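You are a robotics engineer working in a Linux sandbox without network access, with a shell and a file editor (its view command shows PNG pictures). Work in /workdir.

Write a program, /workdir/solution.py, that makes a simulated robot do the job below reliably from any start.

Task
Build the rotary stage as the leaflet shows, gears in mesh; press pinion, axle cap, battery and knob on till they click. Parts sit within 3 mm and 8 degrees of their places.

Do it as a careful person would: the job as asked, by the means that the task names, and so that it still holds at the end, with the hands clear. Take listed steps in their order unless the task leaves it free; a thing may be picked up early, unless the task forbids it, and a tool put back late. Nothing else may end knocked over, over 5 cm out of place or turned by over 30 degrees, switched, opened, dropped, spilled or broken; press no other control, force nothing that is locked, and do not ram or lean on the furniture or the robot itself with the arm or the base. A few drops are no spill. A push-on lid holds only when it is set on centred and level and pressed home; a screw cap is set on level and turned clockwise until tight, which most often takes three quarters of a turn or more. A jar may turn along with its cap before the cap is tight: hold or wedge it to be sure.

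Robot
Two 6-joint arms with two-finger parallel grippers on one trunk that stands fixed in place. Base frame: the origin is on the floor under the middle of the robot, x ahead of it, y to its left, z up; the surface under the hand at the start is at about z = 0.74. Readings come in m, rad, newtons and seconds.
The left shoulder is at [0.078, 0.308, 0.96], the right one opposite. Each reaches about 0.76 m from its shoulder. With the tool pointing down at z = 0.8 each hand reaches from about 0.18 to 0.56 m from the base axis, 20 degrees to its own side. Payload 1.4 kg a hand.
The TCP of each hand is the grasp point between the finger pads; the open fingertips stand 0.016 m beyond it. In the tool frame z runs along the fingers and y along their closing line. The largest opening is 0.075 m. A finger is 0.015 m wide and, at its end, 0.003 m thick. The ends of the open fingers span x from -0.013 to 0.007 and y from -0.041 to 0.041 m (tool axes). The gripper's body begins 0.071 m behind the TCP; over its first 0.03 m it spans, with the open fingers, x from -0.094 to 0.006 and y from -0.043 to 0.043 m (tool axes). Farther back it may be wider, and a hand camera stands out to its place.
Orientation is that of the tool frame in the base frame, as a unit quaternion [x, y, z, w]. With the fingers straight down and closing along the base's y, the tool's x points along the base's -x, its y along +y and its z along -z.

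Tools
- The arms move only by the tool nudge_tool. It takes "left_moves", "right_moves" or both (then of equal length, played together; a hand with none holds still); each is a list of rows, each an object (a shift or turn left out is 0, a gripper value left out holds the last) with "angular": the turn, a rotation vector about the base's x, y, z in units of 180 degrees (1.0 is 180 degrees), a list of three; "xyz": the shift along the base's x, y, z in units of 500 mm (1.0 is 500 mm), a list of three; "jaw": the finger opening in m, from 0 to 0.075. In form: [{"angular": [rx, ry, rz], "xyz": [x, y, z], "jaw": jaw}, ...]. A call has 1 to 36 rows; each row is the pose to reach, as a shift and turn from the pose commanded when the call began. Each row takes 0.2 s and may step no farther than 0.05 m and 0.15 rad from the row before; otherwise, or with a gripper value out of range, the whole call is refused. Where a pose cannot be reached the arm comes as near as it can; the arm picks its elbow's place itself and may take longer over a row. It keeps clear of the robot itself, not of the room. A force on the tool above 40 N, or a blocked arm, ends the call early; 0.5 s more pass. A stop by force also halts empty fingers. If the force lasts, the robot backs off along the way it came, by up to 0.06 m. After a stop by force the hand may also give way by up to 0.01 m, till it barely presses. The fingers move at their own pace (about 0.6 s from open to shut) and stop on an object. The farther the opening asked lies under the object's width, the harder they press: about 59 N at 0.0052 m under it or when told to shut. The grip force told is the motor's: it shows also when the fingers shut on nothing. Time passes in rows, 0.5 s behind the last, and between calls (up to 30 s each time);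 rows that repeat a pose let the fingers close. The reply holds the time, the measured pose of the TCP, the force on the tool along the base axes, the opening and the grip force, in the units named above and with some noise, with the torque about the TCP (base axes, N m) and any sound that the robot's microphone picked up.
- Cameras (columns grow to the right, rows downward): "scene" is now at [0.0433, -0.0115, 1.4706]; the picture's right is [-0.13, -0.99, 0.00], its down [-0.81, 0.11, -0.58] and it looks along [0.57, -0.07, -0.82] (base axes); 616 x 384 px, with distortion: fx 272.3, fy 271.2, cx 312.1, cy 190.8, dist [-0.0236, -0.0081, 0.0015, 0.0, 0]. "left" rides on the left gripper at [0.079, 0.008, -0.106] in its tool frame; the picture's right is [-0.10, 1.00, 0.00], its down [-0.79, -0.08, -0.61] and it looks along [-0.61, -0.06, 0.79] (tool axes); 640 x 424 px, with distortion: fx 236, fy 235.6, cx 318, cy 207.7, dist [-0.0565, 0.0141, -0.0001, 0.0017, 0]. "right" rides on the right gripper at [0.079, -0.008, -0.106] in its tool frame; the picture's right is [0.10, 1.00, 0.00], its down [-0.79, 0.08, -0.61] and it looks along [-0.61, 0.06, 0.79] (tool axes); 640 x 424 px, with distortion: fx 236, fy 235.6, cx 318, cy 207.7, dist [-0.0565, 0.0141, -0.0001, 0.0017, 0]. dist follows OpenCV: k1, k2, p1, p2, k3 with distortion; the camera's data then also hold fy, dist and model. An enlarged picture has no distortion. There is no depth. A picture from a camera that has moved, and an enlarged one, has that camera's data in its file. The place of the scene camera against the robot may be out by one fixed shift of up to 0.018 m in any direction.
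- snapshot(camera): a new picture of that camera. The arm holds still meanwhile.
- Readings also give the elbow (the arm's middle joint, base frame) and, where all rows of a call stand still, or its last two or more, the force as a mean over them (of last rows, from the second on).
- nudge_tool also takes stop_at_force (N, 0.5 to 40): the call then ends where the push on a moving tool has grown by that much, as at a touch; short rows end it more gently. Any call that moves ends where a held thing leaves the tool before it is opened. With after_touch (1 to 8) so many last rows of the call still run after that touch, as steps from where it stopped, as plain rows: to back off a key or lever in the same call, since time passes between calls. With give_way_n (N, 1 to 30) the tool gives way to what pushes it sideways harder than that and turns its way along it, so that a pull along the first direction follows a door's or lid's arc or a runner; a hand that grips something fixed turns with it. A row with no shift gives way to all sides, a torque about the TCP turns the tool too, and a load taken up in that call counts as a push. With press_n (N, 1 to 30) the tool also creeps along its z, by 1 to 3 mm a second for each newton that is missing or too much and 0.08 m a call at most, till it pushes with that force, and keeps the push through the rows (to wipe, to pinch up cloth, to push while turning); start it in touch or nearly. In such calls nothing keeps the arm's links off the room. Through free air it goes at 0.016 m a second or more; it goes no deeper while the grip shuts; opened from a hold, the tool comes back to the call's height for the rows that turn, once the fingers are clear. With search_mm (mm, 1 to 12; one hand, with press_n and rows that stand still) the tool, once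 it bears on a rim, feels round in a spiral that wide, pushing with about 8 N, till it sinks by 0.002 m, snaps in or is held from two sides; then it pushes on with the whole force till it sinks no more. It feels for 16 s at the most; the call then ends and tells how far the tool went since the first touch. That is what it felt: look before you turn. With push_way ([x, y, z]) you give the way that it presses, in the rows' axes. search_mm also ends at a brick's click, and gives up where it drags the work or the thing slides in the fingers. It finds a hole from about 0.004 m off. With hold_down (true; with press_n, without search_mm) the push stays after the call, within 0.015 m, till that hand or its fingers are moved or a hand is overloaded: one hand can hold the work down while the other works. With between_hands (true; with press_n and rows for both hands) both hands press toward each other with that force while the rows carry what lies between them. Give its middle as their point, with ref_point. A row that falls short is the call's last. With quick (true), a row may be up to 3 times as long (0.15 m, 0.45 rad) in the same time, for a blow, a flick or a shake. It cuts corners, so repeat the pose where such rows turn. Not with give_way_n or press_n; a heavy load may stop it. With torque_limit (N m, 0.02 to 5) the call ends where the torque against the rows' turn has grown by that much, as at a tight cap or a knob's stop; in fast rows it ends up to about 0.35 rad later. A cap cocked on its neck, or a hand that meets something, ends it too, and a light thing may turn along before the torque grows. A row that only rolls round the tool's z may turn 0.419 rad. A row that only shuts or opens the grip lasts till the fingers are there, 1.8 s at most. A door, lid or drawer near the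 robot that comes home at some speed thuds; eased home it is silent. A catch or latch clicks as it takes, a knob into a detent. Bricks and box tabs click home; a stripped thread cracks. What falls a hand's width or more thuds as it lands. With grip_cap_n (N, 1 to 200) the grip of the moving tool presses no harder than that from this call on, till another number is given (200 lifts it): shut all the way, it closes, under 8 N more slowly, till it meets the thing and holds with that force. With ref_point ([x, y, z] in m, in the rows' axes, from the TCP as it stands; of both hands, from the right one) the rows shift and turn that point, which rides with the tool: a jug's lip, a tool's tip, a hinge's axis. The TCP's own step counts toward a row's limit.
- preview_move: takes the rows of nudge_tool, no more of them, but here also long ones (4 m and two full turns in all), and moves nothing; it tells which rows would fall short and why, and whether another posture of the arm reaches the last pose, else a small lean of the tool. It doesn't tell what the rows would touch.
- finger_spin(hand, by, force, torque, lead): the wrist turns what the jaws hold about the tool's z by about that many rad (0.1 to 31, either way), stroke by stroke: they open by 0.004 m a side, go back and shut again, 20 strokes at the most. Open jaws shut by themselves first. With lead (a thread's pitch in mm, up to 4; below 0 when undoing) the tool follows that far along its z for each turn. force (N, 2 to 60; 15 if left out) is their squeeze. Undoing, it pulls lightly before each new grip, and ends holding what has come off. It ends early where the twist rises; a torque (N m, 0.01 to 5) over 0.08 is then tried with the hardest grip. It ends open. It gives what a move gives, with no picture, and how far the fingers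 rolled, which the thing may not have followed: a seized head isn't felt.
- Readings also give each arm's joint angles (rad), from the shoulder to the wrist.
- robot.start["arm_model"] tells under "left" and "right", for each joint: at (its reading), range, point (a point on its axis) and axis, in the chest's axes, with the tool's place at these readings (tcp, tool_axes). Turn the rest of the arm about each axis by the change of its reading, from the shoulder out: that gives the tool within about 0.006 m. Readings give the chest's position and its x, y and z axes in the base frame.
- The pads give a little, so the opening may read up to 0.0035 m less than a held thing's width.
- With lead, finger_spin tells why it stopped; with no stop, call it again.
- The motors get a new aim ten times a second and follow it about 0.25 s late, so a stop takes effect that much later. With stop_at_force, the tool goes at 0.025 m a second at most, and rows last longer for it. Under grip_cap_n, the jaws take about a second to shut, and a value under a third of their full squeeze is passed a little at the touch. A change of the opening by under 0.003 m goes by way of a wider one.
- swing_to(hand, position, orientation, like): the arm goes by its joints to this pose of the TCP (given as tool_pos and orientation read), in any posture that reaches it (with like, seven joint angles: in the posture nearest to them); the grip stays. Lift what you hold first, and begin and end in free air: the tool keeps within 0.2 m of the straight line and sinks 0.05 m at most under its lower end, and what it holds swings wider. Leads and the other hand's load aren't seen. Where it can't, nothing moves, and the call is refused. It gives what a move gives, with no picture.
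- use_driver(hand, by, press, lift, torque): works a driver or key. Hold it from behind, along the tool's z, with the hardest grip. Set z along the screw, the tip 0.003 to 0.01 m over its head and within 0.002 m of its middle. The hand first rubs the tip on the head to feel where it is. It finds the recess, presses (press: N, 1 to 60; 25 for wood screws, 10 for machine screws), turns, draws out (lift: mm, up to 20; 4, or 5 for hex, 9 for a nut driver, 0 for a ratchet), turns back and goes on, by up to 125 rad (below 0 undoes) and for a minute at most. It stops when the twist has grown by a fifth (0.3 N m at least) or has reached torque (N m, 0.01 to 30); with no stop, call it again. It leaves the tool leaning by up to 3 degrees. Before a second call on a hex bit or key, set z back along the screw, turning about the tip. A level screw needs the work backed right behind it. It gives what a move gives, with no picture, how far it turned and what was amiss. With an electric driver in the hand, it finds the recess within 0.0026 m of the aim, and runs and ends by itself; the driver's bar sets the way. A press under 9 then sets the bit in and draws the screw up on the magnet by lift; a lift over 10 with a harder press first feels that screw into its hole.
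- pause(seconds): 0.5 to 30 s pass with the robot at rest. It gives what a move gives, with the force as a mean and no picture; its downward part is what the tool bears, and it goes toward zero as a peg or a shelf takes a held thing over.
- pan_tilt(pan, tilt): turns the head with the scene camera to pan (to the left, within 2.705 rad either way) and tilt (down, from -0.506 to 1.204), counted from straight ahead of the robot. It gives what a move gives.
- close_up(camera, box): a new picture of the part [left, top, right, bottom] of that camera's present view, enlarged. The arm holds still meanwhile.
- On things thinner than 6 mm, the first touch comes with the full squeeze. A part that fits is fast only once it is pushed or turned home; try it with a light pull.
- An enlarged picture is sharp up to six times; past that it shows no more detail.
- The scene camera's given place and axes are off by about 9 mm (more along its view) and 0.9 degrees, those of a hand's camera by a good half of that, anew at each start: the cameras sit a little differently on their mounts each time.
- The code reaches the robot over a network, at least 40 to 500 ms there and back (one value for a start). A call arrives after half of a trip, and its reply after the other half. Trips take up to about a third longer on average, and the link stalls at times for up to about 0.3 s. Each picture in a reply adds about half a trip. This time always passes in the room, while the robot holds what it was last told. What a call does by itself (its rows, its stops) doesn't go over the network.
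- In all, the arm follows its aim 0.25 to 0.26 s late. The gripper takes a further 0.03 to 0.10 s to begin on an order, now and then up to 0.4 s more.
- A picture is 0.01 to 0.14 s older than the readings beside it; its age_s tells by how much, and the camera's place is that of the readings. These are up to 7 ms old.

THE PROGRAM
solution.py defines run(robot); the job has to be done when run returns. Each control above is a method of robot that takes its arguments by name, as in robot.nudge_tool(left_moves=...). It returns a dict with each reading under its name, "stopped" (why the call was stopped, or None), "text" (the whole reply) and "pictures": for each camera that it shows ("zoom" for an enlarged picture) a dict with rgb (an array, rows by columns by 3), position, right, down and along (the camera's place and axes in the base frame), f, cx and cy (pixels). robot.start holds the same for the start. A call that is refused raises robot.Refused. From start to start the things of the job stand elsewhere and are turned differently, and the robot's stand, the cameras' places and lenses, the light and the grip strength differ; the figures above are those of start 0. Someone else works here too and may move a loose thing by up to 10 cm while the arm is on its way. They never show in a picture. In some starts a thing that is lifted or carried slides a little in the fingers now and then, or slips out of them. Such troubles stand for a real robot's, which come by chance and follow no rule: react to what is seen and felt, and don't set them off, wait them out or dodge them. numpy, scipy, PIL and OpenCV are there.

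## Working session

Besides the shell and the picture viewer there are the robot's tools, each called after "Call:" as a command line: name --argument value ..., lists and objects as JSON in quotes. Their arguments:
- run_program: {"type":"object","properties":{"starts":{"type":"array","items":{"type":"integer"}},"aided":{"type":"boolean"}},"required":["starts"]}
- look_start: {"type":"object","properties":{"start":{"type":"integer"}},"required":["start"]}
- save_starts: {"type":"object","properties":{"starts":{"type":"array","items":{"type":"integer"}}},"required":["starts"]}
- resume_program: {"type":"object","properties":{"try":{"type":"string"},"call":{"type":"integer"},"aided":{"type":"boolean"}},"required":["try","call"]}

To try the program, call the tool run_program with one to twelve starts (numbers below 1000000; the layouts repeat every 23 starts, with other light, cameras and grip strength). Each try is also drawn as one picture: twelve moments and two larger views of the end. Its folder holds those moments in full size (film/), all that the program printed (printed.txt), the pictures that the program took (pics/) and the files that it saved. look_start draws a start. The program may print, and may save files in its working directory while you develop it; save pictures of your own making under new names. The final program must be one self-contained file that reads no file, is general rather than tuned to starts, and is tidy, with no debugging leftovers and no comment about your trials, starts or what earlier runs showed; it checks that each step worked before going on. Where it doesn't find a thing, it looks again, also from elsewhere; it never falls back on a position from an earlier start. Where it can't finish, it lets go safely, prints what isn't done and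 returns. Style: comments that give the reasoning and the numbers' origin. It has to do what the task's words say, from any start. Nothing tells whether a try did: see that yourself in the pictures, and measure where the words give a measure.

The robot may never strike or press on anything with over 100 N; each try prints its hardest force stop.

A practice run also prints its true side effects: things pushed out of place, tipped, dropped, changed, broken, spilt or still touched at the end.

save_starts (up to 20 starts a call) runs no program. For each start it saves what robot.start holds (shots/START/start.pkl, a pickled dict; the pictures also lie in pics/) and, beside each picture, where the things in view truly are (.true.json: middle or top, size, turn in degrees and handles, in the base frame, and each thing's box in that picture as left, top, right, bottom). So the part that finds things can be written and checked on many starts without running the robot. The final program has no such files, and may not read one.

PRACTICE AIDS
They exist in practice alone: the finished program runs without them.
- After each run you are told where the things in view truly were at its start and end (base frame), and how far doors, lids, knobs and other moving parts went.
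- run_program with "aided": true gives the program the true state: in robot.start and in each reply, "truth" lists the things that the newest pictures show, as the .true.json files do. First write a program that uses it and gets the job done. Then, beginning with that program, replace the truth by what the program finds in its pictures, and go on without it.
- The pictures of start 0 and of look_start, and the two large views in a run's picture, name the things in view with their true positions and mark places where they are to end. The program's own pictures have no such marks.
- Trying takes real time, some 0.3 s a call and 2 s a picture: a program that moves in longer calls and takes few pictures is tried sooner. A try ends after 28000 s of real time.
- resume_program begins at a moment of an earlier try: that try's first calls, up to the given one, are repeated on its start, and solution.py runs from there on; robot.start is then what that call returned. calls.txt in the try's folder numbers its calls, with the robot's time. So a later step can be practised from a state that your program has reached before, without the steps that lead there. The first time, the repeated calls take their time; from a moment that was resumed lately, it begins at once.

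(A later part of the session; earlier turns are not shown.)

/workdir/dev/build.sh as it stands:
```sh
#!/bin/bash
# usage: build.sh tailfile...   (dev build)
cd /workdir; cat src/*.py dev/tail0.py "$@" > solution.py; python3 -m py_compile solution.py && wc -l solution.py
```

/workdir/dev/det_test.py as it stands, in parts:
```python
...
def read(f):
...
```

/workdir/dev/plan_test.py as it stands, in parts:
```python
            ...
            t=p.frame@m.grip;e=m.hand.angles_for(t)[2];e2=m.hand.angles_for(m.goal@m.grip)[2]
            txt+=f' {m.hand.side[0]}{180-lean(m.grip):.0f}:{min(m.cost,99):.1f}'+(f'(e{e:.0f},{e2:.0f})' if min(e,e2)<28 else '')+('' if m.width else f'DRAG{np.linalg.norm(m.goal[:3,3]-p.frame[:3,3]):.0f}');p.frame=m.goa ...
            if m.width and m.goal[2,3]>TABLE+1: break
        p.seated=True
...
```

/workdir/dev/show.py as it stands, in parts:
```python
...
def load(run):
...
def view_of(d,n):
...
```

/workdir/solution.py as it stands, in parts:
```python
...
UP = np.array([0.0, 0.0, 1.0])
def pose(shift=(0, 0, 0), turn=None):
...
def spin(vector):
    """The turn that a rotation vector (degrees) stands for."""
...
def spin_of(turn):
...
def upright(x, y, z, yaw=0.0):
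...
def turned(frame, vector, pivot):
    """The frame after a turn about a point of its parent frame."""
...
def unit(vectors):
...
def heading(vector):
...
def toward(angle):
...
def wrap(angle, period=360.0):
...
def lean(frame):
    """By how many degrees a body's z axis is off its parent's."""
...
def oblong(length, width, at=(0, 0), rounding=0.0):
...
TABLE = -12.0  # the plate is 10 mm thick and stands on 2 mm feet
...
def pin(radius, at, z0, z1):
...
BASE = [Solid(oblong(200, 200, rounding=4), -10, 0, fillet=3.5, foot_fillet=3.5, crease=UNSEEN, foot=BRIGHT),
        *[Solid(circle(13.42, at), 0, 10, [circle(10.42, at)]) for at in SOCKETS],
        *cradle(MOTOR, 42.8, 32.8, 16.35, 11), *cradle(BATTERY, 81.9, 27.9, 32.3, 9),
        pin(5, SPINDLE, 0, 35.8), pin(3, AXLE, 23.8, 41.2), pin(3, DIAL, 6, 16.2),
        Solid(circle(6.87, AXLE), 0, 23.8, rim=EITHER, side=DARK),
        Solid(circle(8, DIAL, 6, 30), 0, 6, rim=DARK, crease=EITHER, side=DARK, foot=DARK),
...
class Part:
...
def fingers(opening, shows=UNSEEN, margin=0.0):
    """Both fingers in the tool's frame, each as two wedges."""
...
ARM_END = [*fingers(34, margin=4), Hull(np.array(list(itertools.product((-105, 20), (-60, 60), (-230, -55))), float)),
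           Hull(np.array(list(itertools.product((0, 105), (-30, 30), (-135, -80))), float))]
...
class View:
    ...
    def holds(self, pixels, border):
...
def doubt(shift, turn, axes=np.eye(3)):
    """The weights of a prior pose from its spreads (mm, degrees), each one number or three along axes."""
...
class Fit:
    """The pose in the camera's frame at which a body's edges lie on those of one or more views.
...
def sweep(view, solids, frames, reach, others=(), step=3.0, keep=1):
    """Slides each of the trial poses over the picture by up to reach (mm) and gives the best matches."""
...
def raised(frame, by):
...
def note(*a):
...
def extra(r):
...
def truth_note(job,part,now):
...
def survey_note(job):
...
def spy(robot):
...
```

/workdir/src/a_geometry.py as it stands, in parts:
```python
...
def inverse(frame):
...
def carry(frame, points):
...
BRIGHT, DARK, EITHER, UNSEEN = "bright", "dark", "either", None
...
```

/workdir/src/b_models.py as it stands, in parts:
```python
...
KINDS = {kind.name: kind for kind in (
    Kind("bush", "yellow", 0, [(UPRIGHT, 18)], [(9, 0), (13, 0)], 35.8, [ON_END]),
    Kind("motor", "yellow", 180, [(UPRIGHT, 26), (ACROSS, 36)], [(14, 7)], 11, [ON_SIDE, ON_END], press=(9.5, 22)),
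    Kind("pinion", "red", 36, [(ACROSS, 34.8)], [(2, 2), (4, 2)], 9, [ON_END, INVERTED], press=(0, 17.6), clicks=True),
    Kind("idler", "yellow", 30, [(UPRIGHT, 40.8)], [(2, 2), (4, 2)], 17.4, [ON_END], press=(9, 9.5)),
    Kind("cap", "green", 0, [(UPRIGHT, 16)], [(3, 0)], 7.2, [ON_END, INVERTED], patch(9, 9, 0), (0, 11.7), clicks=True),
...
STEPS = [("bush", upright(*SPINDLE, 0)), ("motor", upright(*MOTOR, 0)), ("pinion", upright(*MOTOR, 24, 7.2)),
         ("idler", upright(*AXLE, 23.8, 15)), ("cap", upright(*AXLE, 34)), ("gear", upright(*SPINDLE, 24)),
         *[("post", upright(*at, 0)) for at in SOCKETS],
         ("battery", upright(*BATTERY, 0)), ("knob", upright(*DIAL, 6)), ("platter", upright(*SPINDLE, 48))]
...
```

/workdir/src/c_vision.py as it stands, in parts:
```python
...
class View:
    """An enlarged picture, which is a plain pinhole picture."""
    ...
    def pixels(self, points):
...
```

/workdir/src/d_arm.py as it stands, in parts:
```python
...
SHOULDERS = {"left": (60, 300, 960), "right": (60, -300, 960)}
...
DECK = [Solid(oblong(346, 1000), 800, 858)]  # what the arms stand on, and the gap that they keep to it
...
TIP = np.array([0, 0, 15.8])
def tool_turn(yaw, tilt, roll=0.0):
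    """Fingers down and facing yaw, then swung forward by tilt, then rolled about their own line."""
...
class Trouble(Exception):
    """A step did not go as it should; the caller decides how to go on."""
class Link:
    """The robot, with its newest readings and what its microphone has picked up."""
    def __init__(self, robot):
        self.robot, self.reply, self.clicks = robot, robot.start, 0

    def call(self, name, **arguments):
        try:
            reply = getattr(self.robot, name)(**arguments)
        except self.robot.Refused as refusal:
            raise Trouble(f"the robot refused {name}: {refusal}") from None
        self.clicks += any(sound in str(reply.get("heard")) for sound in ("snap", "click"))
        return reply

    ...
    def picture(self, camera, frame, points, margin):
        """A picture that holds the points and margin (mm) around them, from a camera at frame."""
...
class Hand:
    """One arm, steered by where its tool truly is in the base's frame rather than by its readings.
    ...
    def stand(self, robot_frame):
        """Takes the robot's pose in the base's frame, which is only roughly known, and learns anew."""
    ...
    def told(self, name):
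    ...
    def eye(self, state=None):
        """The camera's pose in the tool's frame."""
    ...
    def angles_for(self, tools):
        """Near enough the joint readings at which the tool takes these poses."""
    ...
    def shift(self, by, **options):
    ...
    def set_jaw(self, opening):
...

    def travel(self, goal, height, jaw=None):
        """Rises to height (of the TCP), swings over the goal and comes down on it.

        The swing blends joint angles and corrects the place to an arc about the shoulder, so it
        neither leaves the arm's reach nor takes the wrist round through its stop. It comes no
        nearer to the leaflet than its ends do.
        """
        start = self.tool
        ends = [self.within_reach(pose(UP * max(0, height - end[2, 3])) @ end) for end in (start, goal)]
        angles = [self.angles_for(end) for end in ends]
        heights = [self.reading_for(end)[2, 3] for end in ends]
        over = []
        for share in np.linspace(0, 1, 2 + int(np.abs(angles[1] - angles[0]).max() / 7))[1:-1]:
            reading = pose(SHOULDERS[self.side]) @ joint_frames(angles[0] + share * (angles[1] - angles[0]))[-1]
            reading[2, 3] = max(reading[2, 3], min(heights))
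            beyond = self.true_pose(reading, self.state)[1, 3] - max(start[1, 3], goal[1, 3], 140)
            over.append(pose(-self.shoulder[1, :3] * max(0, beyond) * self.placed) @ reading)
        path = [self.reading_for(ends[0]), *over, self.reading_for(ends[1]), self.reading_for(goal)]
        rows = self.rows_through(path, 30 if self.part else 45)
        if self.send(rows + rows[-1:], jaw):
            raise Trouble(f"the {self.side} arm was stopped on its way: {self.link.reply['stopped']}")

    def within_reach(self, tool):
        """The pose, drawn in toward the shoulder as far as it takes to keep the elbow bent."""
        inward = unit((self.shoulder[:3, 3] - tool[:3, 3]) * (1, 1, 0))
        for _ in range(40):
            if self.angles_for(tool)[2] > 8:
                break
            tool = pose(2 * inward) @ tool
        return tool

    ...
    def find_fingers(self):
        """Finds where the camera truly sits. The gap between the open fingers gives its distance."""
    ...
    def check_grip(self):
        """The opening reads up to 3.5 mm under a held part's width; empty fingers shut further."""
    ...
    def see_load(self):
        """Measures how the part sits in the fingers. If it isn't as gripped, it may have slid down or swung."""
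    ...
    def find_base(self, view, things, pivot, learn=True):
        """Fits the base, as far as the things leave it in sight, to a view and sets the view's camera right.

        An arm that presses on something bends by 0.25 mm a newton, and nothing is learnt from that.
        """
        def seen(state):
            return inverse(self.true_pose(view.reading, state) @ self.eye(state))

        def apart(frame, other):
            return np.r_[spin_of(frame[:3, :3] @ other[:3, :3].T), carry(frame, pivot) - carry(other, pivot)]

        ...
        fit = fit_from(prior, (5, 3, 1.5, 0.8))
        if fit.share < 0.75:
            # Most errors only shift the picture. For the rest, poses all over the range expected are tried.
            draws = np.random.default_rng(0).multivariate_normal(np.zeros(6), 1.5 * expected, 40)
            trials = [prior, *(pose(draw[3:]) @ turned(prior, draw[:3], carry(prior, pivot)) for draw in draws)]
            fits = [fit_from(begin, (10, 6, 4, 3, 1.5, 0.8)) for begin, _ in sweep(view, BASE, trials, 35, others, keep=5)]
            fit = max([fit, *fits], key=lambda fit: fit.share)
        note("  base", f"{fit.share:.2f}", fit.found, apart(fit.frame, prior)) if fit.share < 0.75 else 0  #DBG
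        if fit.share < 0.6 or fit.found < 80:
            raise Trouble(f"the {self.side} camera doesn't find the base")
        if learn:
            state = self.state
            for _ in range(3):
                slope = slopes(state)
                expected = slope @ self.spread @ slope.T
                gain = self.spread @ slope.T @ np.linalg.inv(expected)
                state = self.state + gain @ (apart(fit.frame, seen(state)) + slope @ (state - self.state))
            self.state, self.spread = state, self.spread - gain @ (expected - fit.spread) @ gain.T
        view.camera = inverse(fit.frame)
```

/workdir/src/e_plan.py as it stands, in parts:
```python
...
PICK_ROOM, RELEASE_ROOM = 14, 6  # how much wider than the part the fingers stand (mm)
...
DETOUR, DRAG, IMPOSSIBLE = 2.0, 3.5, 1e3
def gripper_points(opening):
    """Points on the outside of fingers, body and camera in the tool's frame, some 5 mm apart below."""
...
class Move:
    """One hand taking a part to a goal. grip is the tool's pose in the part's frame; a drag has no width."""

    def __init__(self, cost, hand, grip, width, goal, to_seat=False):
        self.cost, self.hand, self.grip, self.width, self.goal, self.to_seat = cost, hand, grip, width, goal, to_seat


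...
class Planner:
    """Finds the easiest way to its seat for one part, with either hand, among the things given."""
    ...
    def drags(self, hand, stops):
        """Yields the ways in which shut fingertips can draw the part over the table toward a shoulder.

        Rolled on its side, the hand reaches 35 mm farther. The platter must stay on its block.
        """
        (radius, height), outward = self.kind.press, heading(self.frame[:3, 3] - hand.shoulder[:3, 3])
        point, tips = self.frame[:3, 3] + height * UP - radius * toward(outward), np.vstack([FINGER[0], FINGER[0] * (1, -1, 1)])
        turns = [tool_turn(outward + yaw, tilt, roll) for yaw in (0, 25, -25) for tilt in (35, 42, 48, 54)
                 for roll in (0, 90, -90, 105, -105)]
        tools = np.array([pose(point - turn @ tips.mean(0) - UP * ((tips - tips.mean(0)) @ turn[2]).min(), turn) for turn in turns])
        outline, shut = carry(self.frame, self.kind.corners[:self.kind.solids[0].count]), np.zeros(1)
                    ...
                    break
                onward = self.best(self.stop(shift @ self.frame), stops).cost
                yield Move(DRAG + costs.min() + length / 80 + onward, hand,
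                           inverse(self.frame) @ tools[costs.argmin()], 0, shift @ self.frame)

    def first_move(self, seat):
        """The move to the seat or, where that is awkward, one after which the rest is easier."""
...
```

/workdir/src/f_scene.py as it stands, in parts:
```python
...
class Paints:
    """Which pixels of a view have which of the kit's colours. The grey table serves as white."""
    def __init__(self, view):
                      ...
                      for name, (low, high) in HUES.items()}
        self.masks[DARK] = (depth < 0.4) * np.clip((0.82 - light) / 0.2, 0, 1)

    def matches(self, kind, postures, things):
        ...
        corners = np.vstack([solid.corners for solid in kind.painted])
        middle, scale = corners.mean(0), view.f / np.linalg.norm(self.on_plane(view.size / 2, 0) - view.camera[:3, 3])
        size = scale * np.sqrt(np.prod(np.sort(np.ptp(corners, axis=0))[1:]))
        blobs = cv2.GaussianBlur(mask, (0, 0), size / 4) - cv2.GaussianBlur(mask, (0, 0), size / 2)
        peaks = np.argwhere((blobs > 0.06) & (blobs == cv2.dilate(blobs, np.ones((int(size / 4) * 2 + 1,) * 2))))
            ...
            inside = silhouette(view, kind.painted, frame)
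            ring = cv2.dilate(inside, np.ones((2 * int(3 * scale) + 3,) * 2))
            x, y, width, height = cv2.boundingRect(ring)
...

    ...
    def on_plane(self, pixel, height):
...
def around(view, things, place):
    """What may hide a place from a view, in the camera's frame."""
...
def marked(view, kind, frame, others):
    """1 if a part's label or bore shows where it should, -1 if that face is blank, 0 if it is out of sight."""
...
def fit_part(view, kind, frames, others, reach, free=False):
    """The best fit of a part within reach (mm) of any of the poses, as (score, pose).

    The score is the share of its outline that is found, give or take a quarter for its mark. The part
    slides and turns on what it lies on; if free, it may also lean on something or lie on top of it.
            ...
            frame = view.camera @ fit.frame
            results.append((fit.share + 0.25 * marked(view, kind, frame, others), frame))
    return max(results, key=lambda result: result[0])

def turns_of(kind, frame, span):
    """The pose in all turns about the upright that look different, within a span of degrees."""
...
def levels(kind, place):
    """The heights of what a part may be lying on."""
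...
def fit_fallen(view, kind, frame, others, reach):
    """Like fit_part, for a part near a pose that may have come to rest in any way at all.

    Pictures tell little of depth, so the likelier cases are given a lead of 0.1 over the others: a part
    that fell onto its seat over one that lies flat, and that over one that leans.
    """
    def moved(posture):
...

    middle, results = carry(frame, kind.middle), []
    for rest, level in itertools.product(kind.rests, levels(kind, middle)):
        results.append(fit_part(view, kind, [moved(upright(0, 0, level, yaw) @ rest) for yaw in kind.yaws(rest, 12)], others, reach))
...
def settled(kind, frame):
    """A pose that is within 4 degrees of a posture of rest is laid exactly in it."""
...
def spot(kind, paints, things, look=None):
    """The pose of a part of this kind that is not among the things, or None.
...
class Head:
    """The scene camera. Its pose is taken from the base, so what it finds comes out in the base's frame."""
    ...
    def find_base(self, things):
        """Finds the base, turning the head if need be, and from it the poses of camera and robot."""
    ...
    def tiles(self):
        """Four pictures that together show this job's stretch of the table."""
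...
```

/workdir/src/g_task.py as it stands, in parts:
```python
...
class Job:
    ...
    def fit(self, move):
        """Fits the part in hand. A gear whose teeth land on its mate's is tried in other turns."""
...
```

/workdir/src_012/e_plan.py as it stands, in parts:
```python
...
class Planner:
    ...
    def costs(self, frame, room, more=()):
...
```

```bash
cd /workdir/dev; sed -i 's/^opts=.*/opts=[(.7,.15,7),(.75,.2,7),(.78,.25,7),(.75,.2,9)]/' t11.py; (python3 t11.py 0 > /tmp/d0.txt & python3 t11.py 1 > /tmp/d1.txt; wait); cat /tmp/d0.txt /tmp/d1.txt
```

```text
(0.7, 0.15, 7) battery: true min 0.67 mean 0.78 false max 0.66 margin min 0.19 | post: true min 0.75 mean 0.85 false max 0.53 margin min 0.31 |
(0.75, 0.2, 7) battery: true min 0.63 mean 0.75 false max 0.67 margin min 0.15 | post: true min 0.73 mean 0.83 false max 0.52 margin min 0.29 |
(0.78, 0.25, 7) battery: true min 0.60 mean 0.73 false max 0.68 margin min 0.14 | post: true min 0.71 mean 0.82 false max 0.52 margin min 0.28 |
(0.75, 0.2, 9) battery: true min 0.63 mean 0.75 false max 0.67 margin min 0.14 | post: true min 0.71 mean 0.82 false max 0.51 margin min 0.27 |
(0.7, 0.15, 7) battery: true min 0.68 mean 0.81 false max 0.66 margin min 0.20 | post: true min 0.75 mean 0.86 false max 0.49 margin min 0.32 |
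(0.75, 0.2, 7) battery: true min 0.68 mean 0.78 false max 0.67 margin min 0.20 | post: true min 0.74 mean 0.84 false max 0.49 margin min 0.29 |
(0.78, 0.25, 7) battery: true min 0.63 mean 0.76 false max 0.66 margin min 0.17 | post: true min 0.73 mean 0.82 false max 0.49 margin min 0.25 |
(0.75, 0.2, 9) battery: true min 0.69 mean 0.78 false max 0.67 margin min 0.21 | post: true min 0.72 mean 0.83 false max 0.49 margin min 0.27 |
```

```bash
cd /workdir; python3 - <<'EOF'
p='src/f_scene.py';s=open(p).read()
s=s.replace('''        self.masks[DARK] = (depth < 0.4) * np.clip((0.82 - light) / 0.2, 0, 1)
''','''        # Black plastic is under 0.7 as light as the table, shadows mostly over it. Print is up to 6 mm high.
        self.scale = view.f / np.linalg.norm(self.on_plane(view.size / 2, 0) - view.camera[:3, 3])
        dark = ((depth < 0.4) * np.clip((0.72 - light) / 0.16, 0, 1)).astype(np.float32)
        self.masks[DARK] = cv2.morphologyEx(dark, cv2.MORPH_CLOSE, np.ones((2 * round(3 * self.scale) + 1,) * 2))
''')
s=s.replace('''        middle, scale = corners.mean(0), view.f / np.linalg.norm(self.on_plane(view.size / 2, 0) - view.camera[:3, 3])
        size = scale * np.sqrt(np.prod(np.sort(np.ptp(corners, axis=0))[1:]))
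''','''        middle, size = corners.mean(0), self.scale * np.sqrt(np.prod(np.sort(np.ptp(corners, axis=0))[1:]))
''')
s=s.replace("np.ones((2 * int(3 * scale) + 3,) * 2))","np.ones((2 * int(3 * self.scale) + 3,) * 2))")
s=s.replace("fit.share + 0.25 * marked(view, kind, frame, others), frame)","fit.share + 0.2 * (fit.share > 0.65 and marked(view, kind, frame, others)), frame)")
s=s.replace("give or take a quarter for its mark","give or take 0.2 for its mark")
open(p,'w').write(s)
EOF
cd dev; (python3 det_test.py 0 2 > /tmp/d0.txt & python3 det_test.py 1 2 > /tmp/d1.txt; wait); cat /tmp/d0.txt /tmp/d1.txt | grep -v "\[\] ghosts \[\]"; head -3 /tmp/d0.txt
```

```text
009_start35 8s [] ghosts ['battery']
009_start38 7s [] ghosts ['post', 'battery']
009_start44 6s [] ghosts ['battery']
008_start26 6s [] ghosts ['battery']
009_start33 7s [] ghosts ['battery']
012_start60 5s [] ghosts ['battery']
008_start23 7s [] ghosts []
008_start25 7s [] ghosts []
008_start27 6s [] ghosts []
```

```bash
cd /workdir/dev; cat > t12.py <<'EOF'
from show import *
import time
G=spot.__globals__;G['note']=print
d,L=load('012_start64')
V=[]
for n in (423,424,425,426):
    v=View(view_of(d,n));v.camera=L['cams'][n];v.height_doubt=.7;V.append(v)
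k=KINDS['battery'];things=[(KINDS[n].solids,s) for n,s in STEPS[:9]]
P=[Paints(v) for v in V]
def look(p,m): return min(V,key=lambda v:np.abs(v.pixels(carry(inverse(v.camera),p))/v.size-.5).max())
t0=time.time();f=spot(k,P,things,look);print(f,time.time()-t0)
for n in (429,589,600):
    v=View(view_of(d,n));v.camera=L['cams'][n];t0=time.time()
    s,g=fit_fallen(v,k,f,[],25);print(n,s,g[2],carry(g,k.middle),time.time()-t0)
EOF
python3 t12.py
```

```text
   postures [(0.8, 2), (1.2, 90), (0.29, 90), (1.0, 178), (1.1, 89), (0.9, 175)]
[[  0.89   0.    -0.45 248.73]
 [ -0.45   0.    -0.89 -86.83]
 [  0.     1.     0.    -1.73]
 [  0.     0.     0.     1.  ]] 12.463444709777832
   postures [(0.59, 4), (0.99, 90), (0.53, 90), (0.79, 176), (0.89, 90), (0.71, 176)]
429 0.9851190476190477 [-0.01  1.    0.01 -0.18] [248.23 -91.5   -0.09] 3.8241820335388184
   postures [(0.51, 0), (0.84, 90), (0.39, 90), (0.51, 180), (0.8, 90), (0.55, 10)]
589 0.8383838383838383 [-0.    1.    0.   -5.43] [ 244.67 -103.87   -5.41] 3.716264486312866
   postures [(0.63, 2), (0.98, 91), (0.71, 89), (0.63, 179), (0.87, 91), (0.52, 89)]
600 0.9764309764309764 [-0.    1.   -0.02 -2.01] [253.3  -96.8   -2.22] 3.1878302097320557
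```

```bash
cd /workdir; grep -h "inspect" runs/01[02]*/notes.txt | awk '{k=$3; s=$4; if(!(k in m)||s<m[k])m[k]=s; n[k]++; t[k]+=s} END{for(k in m) printf "%s n=%d min=%s mean=%.2f; ",k,n[k],m[k],t[k]/n[k]}'; echo; grep -h "  press" runs/012_start63/notes.txt | cut -c1-110 | head -12; grep -h "  at " runs/012_start63/notes.txt | cut -c1-120 | head -14
```

```text
battery n=5 min=0.84 mean=0.90; platter n=5 min=0.81 mean=0.83; idler n=60 min=0.00 mean=0.81; pinion n=70 min=0.00 mean=0.75; cap n=9 min=0.96 mean=0.99; motor n=10 min=0.82 mean=0.91; gear n=9 min=0.87 mean=0.93; bush n=12 min=0.68 mean=0.86; knob n=5 min=0.71 mean=0.77; post n=18 min=0.82 mean=0.87; 
[187]   press [-0.4 -1.   6.3] 
[188]   press [ 0.6  1.5 10.6] heard: snap
[28]   at [-3.6  3.7 62.6] turn [0.9 0.3 0.6] F [-0.2  0.3  1.5] w 16.7 
[30]   at [ 0.7  1.5 45.9] turn [ 0.  -0.1 -0.2] F [ 1.1 -0.4  0.7] w 16.7 
[32]   at [ 1.5  1.4 39.5] turn [-0.1  0.1 -0.3] F [-3.1  3.2  0.7] w 16.7 
[34]   at [ 1.6  1.3 39.4] turn [-0.1  0.  -0.3] F [-2.6  2.1 -0.1] w 16.7 
[36]   at [ 0.5 -0.3 35.5] turn [-0.1  0.2  0. ] F [ 4.6 -2.4 -0.3] w 16.7 
[38]   at [ 1.2  0.4 33.2] turn [ 0.2 -0.  -0. ] F [ 3.7 -1.6 -0.5] w 16.7 
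[40]   at [ 1.3  0.4 -0.3] turn [ 0.3 -0.1  0. ] F [-0.4  0.4  3.6] w 16.7 
[67]   at [ 3.7 -4.4 36.2] turn [-0.6  0.7 -0.6] F [-3.1  2.5 -1.4] w 34.9 
[69]   at [-0.7  1.8 21. ] turn [0.  0.1 0.2] F [-0.2 -0.1  0.1] w 34.9 
[71]   at [-2.2  0.4 13.9] turn [-0.1  0.3  0.2] F [ 2.4 -1.   0.2] w 34.9 
[73]   at [-0.8  1.7 14.6] turn [0.2 0.  0.2] F [-2.8  2.8 -0.1] w 34.9 
[75]   at [-0.3  1.2 14.5] turn [ 0.  -0.1  0.1] F [ 0.6  0.1 -0.5] w 34.9 
[77]   at [0.3 0.1 7.9] turn [-0.3 -0.2 -0.2] F [-3.2  4.   0.2] w 34.9 
[79]   at [0.3 0.1 0.4] turn [-0.2 -0.2 -0.2] F [ 2.1 -2.3  7.1] w 34.9 
```

```bash
cd /workdir; python3 - <<'EOF'
p='src/d_arm.py';s=open(p).read()
s=s.replace("self.robot, self.reply, self.clicks = robot, robot.start, 0","self.robot, self.reply, self.clicked = robot, robot.start, False")
s=s.replace('self.clicks += any(sound in','self.clicked |= any(sound in')
s=s.replace('''    def travel(self, goal, height, jaw=None):''','''    def touch_down(self):
        """Sinks in short steps, by 35 mm at the most, till the tool bears on something."""
        for _ in range(14):
            if self.push > 4 or self.shift(-2.5 * UP):
                break

    def ease(self):
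        """Takes the push off, so that the arm doesn't spring when it lets go."""
        for _ in range(5):
            if self.push < 4:
                break
            self.shift(UP * self.push * 0.6)

    def travel(self, goal, height, jaw=None):''')
s=s.replace('''        """Fits the base, as far as the things leave it in sight, to a view and sets the view's camera right.
''','''        """Sets a view's camera right by what the things leave in sight of the base. Tells whether it could.
''')
s=s.replace('''        if fit.share < 0.6 or fit.found < 80:
            raise Trouble(f"the {self.side} camera doesn't find the base")
''','''        if fit.share < 0.6 or fit.found < 80:
            return False
''')
s=s.replace('''        view.camera = inverse(fit.frame)
''','''        view.camera = inverse(fit.frame)
        return True
''')
open(p,'w').write(s)

p='src/e_plan.py';s=open(p).read()
s=s.replace('''    """One hand taking a part to a goal. grip is the tool's pose in the part's frame; a drag has no width."""
''','''    """One hand taking a part to a goal, with grip as the tool's pose in the part's frame.

    A drag has no width, and a shift for its goal.
    """
''')
s=s.replace('''                yield Move(DRAG + costs.min() + length / 80 + onward, hand,
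                           inverse(self.frame) @ tools[costs.argmin()], 0, shift @ self.frame)''','''                yield Move(DRAG + costs.min() + length / 80 + onward, hand, inverse(self.frame) @ tools[costs.argmin()], 0, shift)''')
open(p,'w').write(s)

p='src/f_scene.py';s=open(p).read()
s=s.replace('''    Pictures tell little of depth, so the likelier cases are given a lead of 0.1 over the others: a part
    that fell onto its seat over one that lies flat, and that over one that leans.
''','''    One picture tells little of depth, so the likelier cases get a lead: a part that fell onto its seat over
    one that lies flat, and that over one that leans. In a tie, the pose given holds.
''')
s=s.replace('''    middle, results = carry(frame, kind.middle), []
''','''    score, found = fit_part(view, kind, turns_of(kind, frame, 36), others, reach)
    middle, results = carry(frame, kind.middle), [(score + 0.03, found)]
''')
open(p,'w').write(s)
EOF
cat > src/g_task.py <<'EOF'


# ---------------------------------------------------------------- the job

SQUEEZE = 8.0  # asking for this much under a part's width gives the full grip
TRIES = 10  # for each part; setting a fallen battery upright alone takes three

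# Large parts are sought first, so that small ones of the same colour aren't seen in them.
SEARCH_ORDER = ("platter", "gear", "battery", "idler", "pinion", "post", "post", "post", "knob", "bush", "cap", "motor")
MATES = {"idler": "pinion", "gear": "idler"}


def above(part, grip, gap):
    """The tool's pose straight over a grip, with the fingertips that far above the part."""
    tool = part.frame @ grip
    return raised(tool, part.top + gap - carry(tool, TIP)[2])


class Job:
    def __init__(self, robot):
        self.link = Link(robot)
        self.head, self.hands = Head(self.link), [Hand(self.link, side) for side in SHOULDERS]
        self.parts, self.taught, self.parked, self.robot_frame = [], set(), set(), None
        self.failed = []  # (hand, tool pose) wherever the present step went wrong
        self.unsure = set()  # the kinds of which a part may no longer stand as it was laid out

    def things(self, but=None):
        return [(part.kind.solids, part.frame) for part in self.parts if part is not but]

    def loose(self, name):
        return [part for part in self.parts if part.kind.name == name and not part.seated]

    # Getting about

    def cruise(self, hand, goal):
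        """A height of the TCP at which camera and load pass 20 mm over everything, at either end.

        A load is given 9 mm more, for it may slide in the fingers. Unseen parts are taken to be lower
        than the base's highest pin.
        """
        points = gripper_points(40)
        if hand.part:
            points = np.vstack([points, carry(hand.held, hand.part.kind.corners)])
        lowest = min((points @ tool[2, :3]).min() for tool in (hand.tool, goal)) - 9 * bool(hand.part)
        return max(*(solid.z1 for solid in BASE), *(part.top for part in self.parts if part is not hand.part)) + 20 - lowest

    def travel(self, hand, goal, jaw=None):
        for other in self.hands:
            if other is not hand:
                self.park(other)
        self.parked.discard(hand)
        hand.travel(goal, self.cruise(hand, goal), jaw)

    def park(self, hand):
        """Swings a hand out to its own side, high up, out of the other's way and the head's view."""
        if hand not in self.parked:
            outward = 55 if hand.side == "left" else -55
            goal = hand.shoulder @ pose(290 * toward(outward) + 40 * UP, tool_turn(outward, 10))
            hand.travel(goal, self.cruise(hand, goal))
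            self.parked.add(hand)

    def teach(self, hand):
        """Shows a hand the base from three postures, from which it learns how its joints are off."""
        if hand in self.taught:
            return
        bearing, sightings = heading(-hand.shoulder[:3, 3]), 0
        for yaw, tilt, height, before in ((0, 15, 170, 60), (45, 30, 130, 40), (-45, 0, 130, 10)):
            goal = pose(UP * height - before * toward(bearing + yaw), tool_turn(bearing + yaw, tilt))
            self.travel(hand, hand.within_reach(goal, 35), jaw=75)
            if not yaw:
                hand.find_fingers()
            sightings += hand.find_base(hand.look([(*xy, 0) for xy in oblong(200, 200)], 25), self.things(), np.zeros(3))
        note(hand.side, "taught", sightings, hand.state[:18], "mount", hand.mount[:3, 3] - hand.given_mount[:3, 3])  #DBG
        if sightings < 2:
            raise Trouble(f"the {hand.side} camera doesn't find the base")
        self.taught.add(hand)

    # Finding

    def survey(self):
        """Finds the base and every loose part anew, since someone may have moved them."""
        for hand in self.hands:
            self.park(hand)
        self.head.find_base(self.things())
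        if self.robot_frame is None or np.linalg.norm((self.head.robot_frame - self.robot_frame)[:2, 3]) > 10:
            self.robot_frame, self.taught = self.head.robot_frame, set()
            for hand in self.hands:
                hand.stand(self.robot_frame)
        self.parts = [part for part in self.parts if part.seated]
        self.search(self.head.tiles(), self.head.look)

    def search(self, views, look):
        """Seeks in the views all parts that are not yet known; look gives a closer picture."""
        paints, wanted = [Paints(view) for view in views], list(SEARCH_ORDER)
        for part in self.parts:
            wanted.remove(part.kind.name)
        for name in wanted:
            frame = None if name in self.unsure else spot(KINDS[name], paints, self.things())
            if frame is None:
                self.unsure.add(name)
                frame = spot(KINDS[name], paints, self.things(), look)
            if frame is not None:
                self.parts.append(Part(KINDS[name], frame))
            else:  #DBG
                note("  not found:", name)  #DBG
        survey_note(self)  #DBG

    def scout(self, name):
        """Looks over the table with the hands' cameras for a part that the head doesn't see."""
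        for hand, aside in itertools.product(self.hands, (0, 35, -35)):
            if self.loose(name):
                return
            self.teach(hand)
            bearing = heading(-hand.shoulder[:3, 3]) + aside
            place = (hand.shoulder[:3, 3] + 330 * toward(bearing)) * (1, 1, 0) + 170 * UP
            self.travel(hand, pose(place, tool_turn(bearing, -15)), jaw=75)
            self.search([hand.look(carry(hand.tool, TIP), 500)], hand.look)
        if not self.loose(name):
            raise Trouble(f"the {name} is nowhere to be seen")

    def locate(self, hand, part, reach, fallen=False):
        """Finds a part anew with the hand's camera, within reach (mm) of where it was thought to be."""
        kind = part.kind
        view = hand.look(part.middle, kind.size + reach + 4)
        others = around(view, self.things(part), part.middle)
        if fallen:
            score, found = fit_fallen(view, kind, part.frame, others, reach)
        else:
            score, found = fit_part(view, kind, turns_of(kind, part.frame, 36 * (reach > 10)), others, reach)
        note("  locate", kind.name, f"{score:.2f}", "moved", carry(found, kind.middle) - part.middle, "yaw", round(heading(found[:3, 0]), 1), "lean", round(lean(found)))  #DBG
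        if score < 0.55:
            raise Trouble(f"the {hand.side} camera doesn't show the {kind.name} where it was")
        part.frame = settled(kind, found)

    # Picking

    def plan(self, part, seat):
        things = [(BASE, np.eye(4)), (DECK, self.robot_frame), *self.things(part)]
        return Planner(self.hands, part, things, self.failed).first_move(seat)

    def hover(self, part, move, fallen=False):
        """Brings the hand over a part for a move, and finds the part from there."""
        if move.cost >= IMPOSSIBLE:
            raise Trouble(f"no hand can get at the {part.kind.name}")
        hand = move.hand
        note(part.kind.name, hand.side, f"tilt {180 - lean(part.frame @ move.grip):.0f} width {move.width} cost {move.cost:.1f} goal", move.goal[:3, 3], "lean", round(lean(move.goal)), "angles", hand.angles_for(part.frame @ move.grip))  #DBG
        self.teach(hand)
        self.travel(hand, hand.within_reach(above(part, move.grip, 30)), move.width and move.width + PICK_ROOM + 10)
        self.locate(hand, part, 25, fallen)

    def approach(self, part, seat, move):
        """Hovers over a part. One that may have fallen is looked at closely, and the move planned anew."""
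        if part.kind.name in self.unsure:
            middle = part.middle
            self.hover(part, move, fallen=True)
            # The hand tells best how it lies; where it lies among the other things, the head tells better.
            afloat = carry(part.frame, part.kind.corners)[:, 2].min() - levels(part.kind, middle)[-1]
            part.frame = pose([*(middle - part.middle)[:2], -afloat * (afloat < 10)]) @ part.frame
            move = self.plan(part, seat)
        self.hover(part, move)
        return move

    def close_in(self, hand, part, grip, jaw):
        """Steers the fingers to a grip by the hand's pictures of the part.

        They may be off most along their closing line, since the pads centre the part. Joints with
        friction don't follow very small corrections, so more is let pass each time.
        """
        hand.move(*(hand.within_reach(above(part, grip, gap)) for gap in (18, 6)), jaw=jaw)
        self.locate(hand, part, 7)
        for slack in (1, 1.2, 1.6):
            goal = part.frame @ grip
            if hand.move(pose((goal - hand.tool)[:3, 3] * (1, 1, 0)) @ hand.tool, goal, stride=8) or hand.push > 12:
                raise Trouble(f"the fingers met something on their way to the {part.kind.name}")
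            self.locate(hand, part, 7)
            miss = (part.frame @ grip - hand.tool)[:3, 3] @ spin(UP * heading(goal[:3, 1]))
            note("  miss", miss, "push", hand.push)  #DBG
            if np.all(np.abs(miss) < slack * np.array([3.2, 2.4, 2.0])):
                return
        raise Trouble(f"the {hand.side} arm falls short of the {part.kind.name}")

    def pick(self, part, move):
        hand = move.hand
        self.close_in(hand, part, move.grip, move.width + PICK_ROOM)
        hand.set_jaw(move.width - SQUEEZE)
        hand.part, hand.held, hand.width = part, inverse(hand.tool) @ part.frame, move.width
        hand.held[1, 3] -= carry(hand.held, part.kind.middle)[1]  # the pads have pushed it to their middle
        note("  gripped", round(hand.opening, 1), hand.told("finger_force"))  #DBG
        hand.check_grip()
        hand.shift(25 * UP, stride=10)
        hand.check_grip()

    def drag(self, part, move):
        """Draws a part nearer under the shut fingertips, whose rubber grips it better than the table does."""
        hand = move.hand
        self.close_in(hand, part, raised(move.grip, 5), 0)
        hand.touch_down()
        note("  touched", hand.told("ft_force"), (hand.tool - part.frame @ move.grip)[:3, 3])  #DBG
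        hand.move(move.goal @ hand.tool, stride=5, press_n=3, push_way=[0, 0, -1])
        note("  dragged", hand.told("ft_force"), (hand.tool - move.goal @ part.frame @ move.grip)[:3, 3])  #DBG
        hand.ease()
        hand.shift(25 * UP, stride=10)

    # Fitting

    def sight(self, hand, seat, learn):
        """The held part's pose in the base's frame, and whether a picture bears it out."""
        hand.check_grip()
        if hand.part.kind.name == "platter":
            return self.sight_from_head(hand)
        view = hand.look([seat[:3, 3], seat[:3, 3] * (1, 1, 0)], 75)
        seen = hand.find_base(view, self.things(hand.part), seat[:3, 3], learn)
        return view.camera @ inverse(hand.eye()) @ hand.held, seen

    def sight_from_head(self, hand):
        """The platter hides the base from the hand that holds it, so the head looks in its place."""
        tool, solids = hand.tool, hand.part.kind.solids
        view = self.head.look((tool @ hand.held)[:3, 3], 110)
        back = inverse(view.camera)
        prior, others = back @ tool @ hand.held, [(ARM_END, back @ tool)]
        weights = doubt((6, 6, 1.5), (0.3, 0.3, 1), back[:3, :3])
        for begin, _ in sweep(view, solids, [prior], 10, others, 1.5):
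            fit = Fit([view], solids, prior, weights, prior[:3, 3], (3, 2, 1.2), others, begin, 1.0)
            note("  head", round(fit.share, 2), fit.found, (view.camera @ fit.frame - tool @ hand.held)[:3, 3])  #DBG
            if fit.share > 0.5 and fit.found > 150:
                hand.state[hand.LOCAL][3:] += (view.camera @ fit.frame - tool @ hand.held)[:3, 3]
        return hand.tool @ hand.held, True

    def in_mesh(self, kind, seat):
        """A gear's seat, turned by as much as its mate stands off the leaflet's turn, the other way."""
        if kind.name not in MATES:
            return seat
        mate = next(part for part in self.parts if part.kind.name == MATES[kind.name])
        off = wrap(heading(mate.frame[:3, 0]) - heading(dict(STEPS)[mate.kind.name][:3, 0]), mate.kind.period)
        note("  mate off", round(off, 1))  #DBG
        return seat @ upright(0, 0, 0, -off * kind.period / mate.kind.period)

    def insert(self, hand, seat):
        """Lines the part up over its seat and lowers it. Tells whether it went all the way."""
        kind = hand.part.kind

        def aim(height):
            return raised(seat, height) @ inverse(hand.held)

        def off(learn=False):
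            now, seen = self.sight(hand, seat, learn)
            note("  at", now[:3, 3] - seat[:3, 3], "turn", spin_of(now[:3, :3] @ seat[:3, :3].T), "F", hand.told("ft_force"), "w", round(hand.opening, 1), "" if seen else "UNSEEN", extra(self.link.reply))  #DBG
            truth_note(self, hand.part, now)  #DBG
            return now[:3, 3] - seat[:3, 3], seen

        if not off(learn=True)[1]:
            raise Trouble(f"the {hand.side} camera doesn't find the base")
        for gap, enough in ((9, 1.4), (3.5, 1.4), (3.5, 2.2), (3.5, 2.2)):
            if hand.move(aim(kind.entry + gap), stride=8) or hand.push > 12:
                return False
            miss, _ = off(learn=hand.push < 4)
            if miss[2] < kind.entry + 7 and np.linalg.norm(miss[:2]) < enough:
                break
        # The arm yields about 1 mm a newton, so a part that lands on the rim bears on it only lightly.
        hand.move(aim(kind.entry - 3.5), stride=3)
        radii = [0, 2.5, 3, 4, 4.5]
        for _ in range(9):
            if self.link.clicked:
                return True
            miss, _ = off()
            if np.linalg.norm(miss[:2]) > 6 or hand.push > 25:
                break
            if miss[2] < (4 if kind.clicks else 2.2):
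                return np.linalg.norm(miss[:2]) < 3.5
            if hand.push < 2.5:
                hand.shift(-UP * (miss[2] + 4 if miss[2] < kind.entry - 2 else 3), stride=4, stop_at_force=12)
            elif radii:
                self.feel(hand, miss, radii.pop(0))
            else:
                break
        return False

    def feel(self, hand, miss, radius):
        """Slides a part that is caught toward its seat and round it, pushing with about 4 N.

        A harder push would swing the wrist and take the part farther off. Teeth and corners are
        also turned a little to and fro.
        """
        kind, tool = hand.part.kind, hand.tool
        middle, foot = np.r_[-miss[:2], 0.7 * (hand.push - 4)], (tool @ hand.held)[:3, 3]
        twist = kind.period / 4 if kind.name in MATES else 2 * (kind.period == 180)
        ring = [pose(middle + radius * toward(angle)) @ turned(tool, UP * twist * toward(angle)[1], foot)
                for angle in range(0, 361, 36) if radius]
        hand.move(pose(middle) @ tool, *ring, pose(middle) @ tool, stride=3)

    def press(self, hand):
        """Presses down, a few newtons more each time, till the part clicks or the push is 30 N."""
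        for _ in range(9):
            if self.link.clicked or hand.push > 30 or hand.shift(-4 * UP, stride=2):
                break
            note("  press", hand.told("ft_force"), extra(self.link.reply))  #DBG
        hand.ease()

    def fit(self, move):
        """Fits the part in hand. A gear whose teeth land on its mate's is tried in other turns."""
        hand, part, self.link.clicked = move.hand, move.hand.part, False
        kind, goal = part.kind, self.in_mesh(part.kind, move.goal)
        for share in (0, 0.2, -0.2, 0.4, -0.4):
            seat = goal @ upright(0, 0, 0, share * kind.period * (kind.name in MATES))
            over = hand.within_reach(raised(seat, kind.entry + 22) @ inverse(hand.held))
            if share:
                hand.shift(UP * (over[2, 3] - hand.tool[2, 3] + hand.push), stride=8)
                hand.move(over, stride=8)
            else:
                self.travel(hand, over)
            hand.see_load()
            if self.insert(hand, seat) or self.link.clicked:
                break
        else:
            raise Trouble(f"the {kind.name} doesn't go into its seat")
        if kind.clicks:
            self.press(hand)
        if kind.clicks and not self.link.clicked:
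            # The fingertips may have come down on something before the part was home.
            hand.set_jaw(hand.width + RELEASE_ROOM)
            hand.shift(3 * UP)
            hand.set_jaw(hand.width - SQUEEZE)
            self.press(hand)
        self.let_go(hand, seat, RELEASE_ROOM)
        # A part that has clicked is fast. Without the click it has to be seen right down on its seat.
        if self.inspect(hand, part) > (1.0 if kind.clicks else 2.6) and not (kind.clicks and self.link.clicked):
            raise Trouble(f"the {kind.name} doesn't sit on its seat")
        part.seated = True

    def let_go(self, hand, frame, room):
        hand.ease()
        part, hand.part = hand.part, None
        part.frame = frame
        hand.set_jaw(hand.width + room)
        hand.shift(UP * (part.top + 14 - carry(hand.tool, TIP)[2]), stride=10)

    def inspect(self, hand, part):
        """Gives how far a part just let go of is off its seat, and notes how the gears are turned."""
        seat, off = part.frame, math.inf
        if part.kind.name == "platter":
            self.park(hand)
            view = self.head.look(seat[:3, 3], 110)
        else:
            view = hand.look([seat[:3, 3], seat[:3, 3] * (1, 1, 0)], 75)
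            hand.find_base(view, self.things(), seat[:3, 3])
        back = inverse(view.camera)
        for other in self.parts:
            if other is part or (other.seated and other.kind.name in MATES.values()):
                # The seat holds it sideways, so where the picture shows it tells its height.
                kind, prior, others = other.kind, back @ other.frame, around(view, self.things(other), other.middle)
                weights = doubt((0.25, 0.25, 6), (0.7, 0.7, 8 if kind.period else 0.1), back[:3, :3])
                fit = max((Fit([view], kind.solids, prior, weights, prior[:3, 3], (2.5, 1.5, 0.8), others, back @ begin, 1.0)
                           for begin in turns_of(kind, other.frame, 36 * (kind.period < 180))), key=lambda fit: fit.share)
                found = view.camera @ fit.frame
                note("  inspect", other.kind.name, f"{fit.share:.2f}", fit.found, found[:3, 3] - other.frame[:3, 3], spin_of(found[:3, :3] @ other.frame[:3, :3].T))  #DBG
                truth_note(self, other, other.frame)  #DBG
                if other is part and fit.share > 0.5:
                    off = np.linalg.norm((found - seat)[:3, 3])
                if fit.share > 0.7 and fit.found > 60:
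                    other.frame = upright(*other.frame[:3, 3], heading(found[:3, 0]))
        return off

    def set_down(self, hand, goal):
        """Puts the part in hand down; by feel alone, if the camera doesn't show how it is held."""
        self.travel(hand, hand.within_reach(raised(goal, 25) @ inverse(hand.held)))
        try:
            hand.see_load()
            hand.move(raised(goal, 8) @ inverse(hand.held), stride=8)
        except Trouble:
            hand.check_grip()
        hand.touch_down()
        self.let_go(hand, goal, PICK_ROOM)

    def empty_hands(self):
        """Puts a part that is still held back where it came from, or opens fingers that hold none."""
        for hand in self.hands:
            try:
                if hand.part:
                    hand.check_grip()
                    self.set_down(hand, hand.part.frame)
            except Trouble:
                hand.part = None
                hand.set_jaw(max(hand.opening, hand.width) + RELEASE_ROOM)

    def step(self, name, seat):
        """Brings one part to its seat, by way of a drag or a new grip on the table if need be."""
        self.failed = []
        for _ in range(TRIES):
            try:
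                self.survey()
                self.scout(name)
                move, part = min(((self.plan(part, seat), part) for part in self.loose(name)), key=lambda choice: choice[0].cost)
                move = self.approach(part, seat, move)
                if not move.width:
                    self.drag(part, move)
                    continue
                self.pick(part, move)
                if move.to_seat:
                    return self.fit(move)
                self.set_down(move.hand, move.goal)
            except Trouble as trouble:
                print(f"{trouble}; looking again")
                note("TROUBLE", trouble, extra(self.link.reply))  #DBG
                self.failed += [(hand, hand.tool) for hand in self.hands if hand not in self.parked]
                self.unsure.add(name)
                self.empty_hands()
        raise Trouble(f"gave up on the {name}")


def run(robot):
    robot = spy(robot)  #DBG
    job, done = Job(robot), 0
    try:
        for name, seat in STEPS:
            job.step(name, seat)
            done += 1
    except Trouble as trouble:
        print(f"{trouble}. Not fitted: {', '.join(name for name, _ in STEPS[done:])}")
    else:
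        print("The rotary stage is built.")
    for hand in job.hands:
        try:
            job.park(hand)
        except Trouble as trouble:
            print(trouble)
EOF
python3 - <<'EOF'
p='/workdir/src/d_arm.py';s=open(p).read()
s=s.replace('''    def within_reach(self, tool):
        """The pose, drawn in toward the shoulder as far as it takes to keep the elbow bent."""
        inward = unit((self.shoulder[:3, 3] - tool[:3, 3]) * (1, 1, 0))
        for _ in range(40):
            if self.angles_for(tool)[2] > 8:''','''    def within_reach(self, tool, bend=8):
        """The pose, drawn in toward the shoulder as far as it takes to keep the elbow bent."""
        inward = unit((self.shoulder[:3, 3] - tool[:3, 3]) * (1, 1, 0))
        for _ in range(150):
            if self.angles_for(tool)[2] > bend:''')
open(p,'w').write(s)
p='/workdir/dev/plan_test.py';s=open(p).read()
s=s.replace("f'DRAG{np.linalg.norm(m.goal[:3,3]-p.frame[:3,3]):.0f}');p.frame=m.goal","f'DRAG{np.linalg.norm(m.goal[:3,3]):.0f}');p.frame=m.goal if m.width else m.goal@p.frame").replace("if m.width and m.goal[2,3]>TABLE+1: break","if m.to_seat: break")
open(p,'w').write(s)
EOF
dev/build.sh; python3 -m pyflakes solution.py 2>/dev/null | head; cd dev; (python3 plan_test.py 0 1 2 3 4 5 6 7 8 9 10 > /tmp/d0.txt & python3 plan_test.py 11 12 13 14 15 16 17 18 19 20 21 22 > /tmp/d1.txt; wait); cat /tmp/d0.txt /tmp/d1.txt
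```

```text
1814 solution.py
0 1s platter l54:7.1DRAG40 l53:2.0
1 1s 
2 2s battery r35:5.4(e51,18)DRAG120 r0:0.0
3 2s battery r35:6.1(e52,0)DRAG40 r46:1.7
4 1s 
5 2s battery r42:6.7(e37,0)DRAG140 r33:0.7
6 1s 
7 1s 
8 2s motor l27:3.9 l27:0.5
9 1s 
10 1s platter XXX
11 1s 
12 2s idler r46:3.0 | gear r48:6.4DRAG80 r42:1.2
13 2s pinion r50:4.2
14 1s 
15 2s battery l35:4.6DRAG40 l10:0.2
16 1s idler l42:4.8(e21,77)
17 1s 
18 1s idler r46:2.7 | post r50:2.6
19 1s 
20 1s 
21 3s pinion r48:13.8(e27,0)DRAG100 r48:6.2(e46,0)DRAG60 r42:1.2 | gear r53:5.8(e21,60) | battery r35:4.9DRAG40 r27:0.5
22 1s 
```

```bash
cd /workdir; cat > dev/tail_drag.py <<'EOF'
def _run(robot):
    robot=spy(robot);job=Job(robot);job.survey()
    for name,seat in STEPS:
        if name not in ('platter','battery','pinion','gear'): continue
        for k in range(4):
            try:
                if not job.loose(name): break
                part=job.loose(name)[0];move=job.plan(part,seat)
                if move.width and not k: break
                move=job.approach(part,seat,move)
                if move.width:
                    job.pick(part,move);job.set_down(move.hand,part.frame);job.survey();break
                job.drag(part,move)
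            except Trouble as t:
                note('TROUBLE',t,extra(job.link.reply));job.failed += [(h,h.tool) for h in job.hands if h not in job.parked];job.empty_hands()
            job.survey()
EOF
dev/build.sh dev/tail_drag.py
```

```text
1830 solution.py
```

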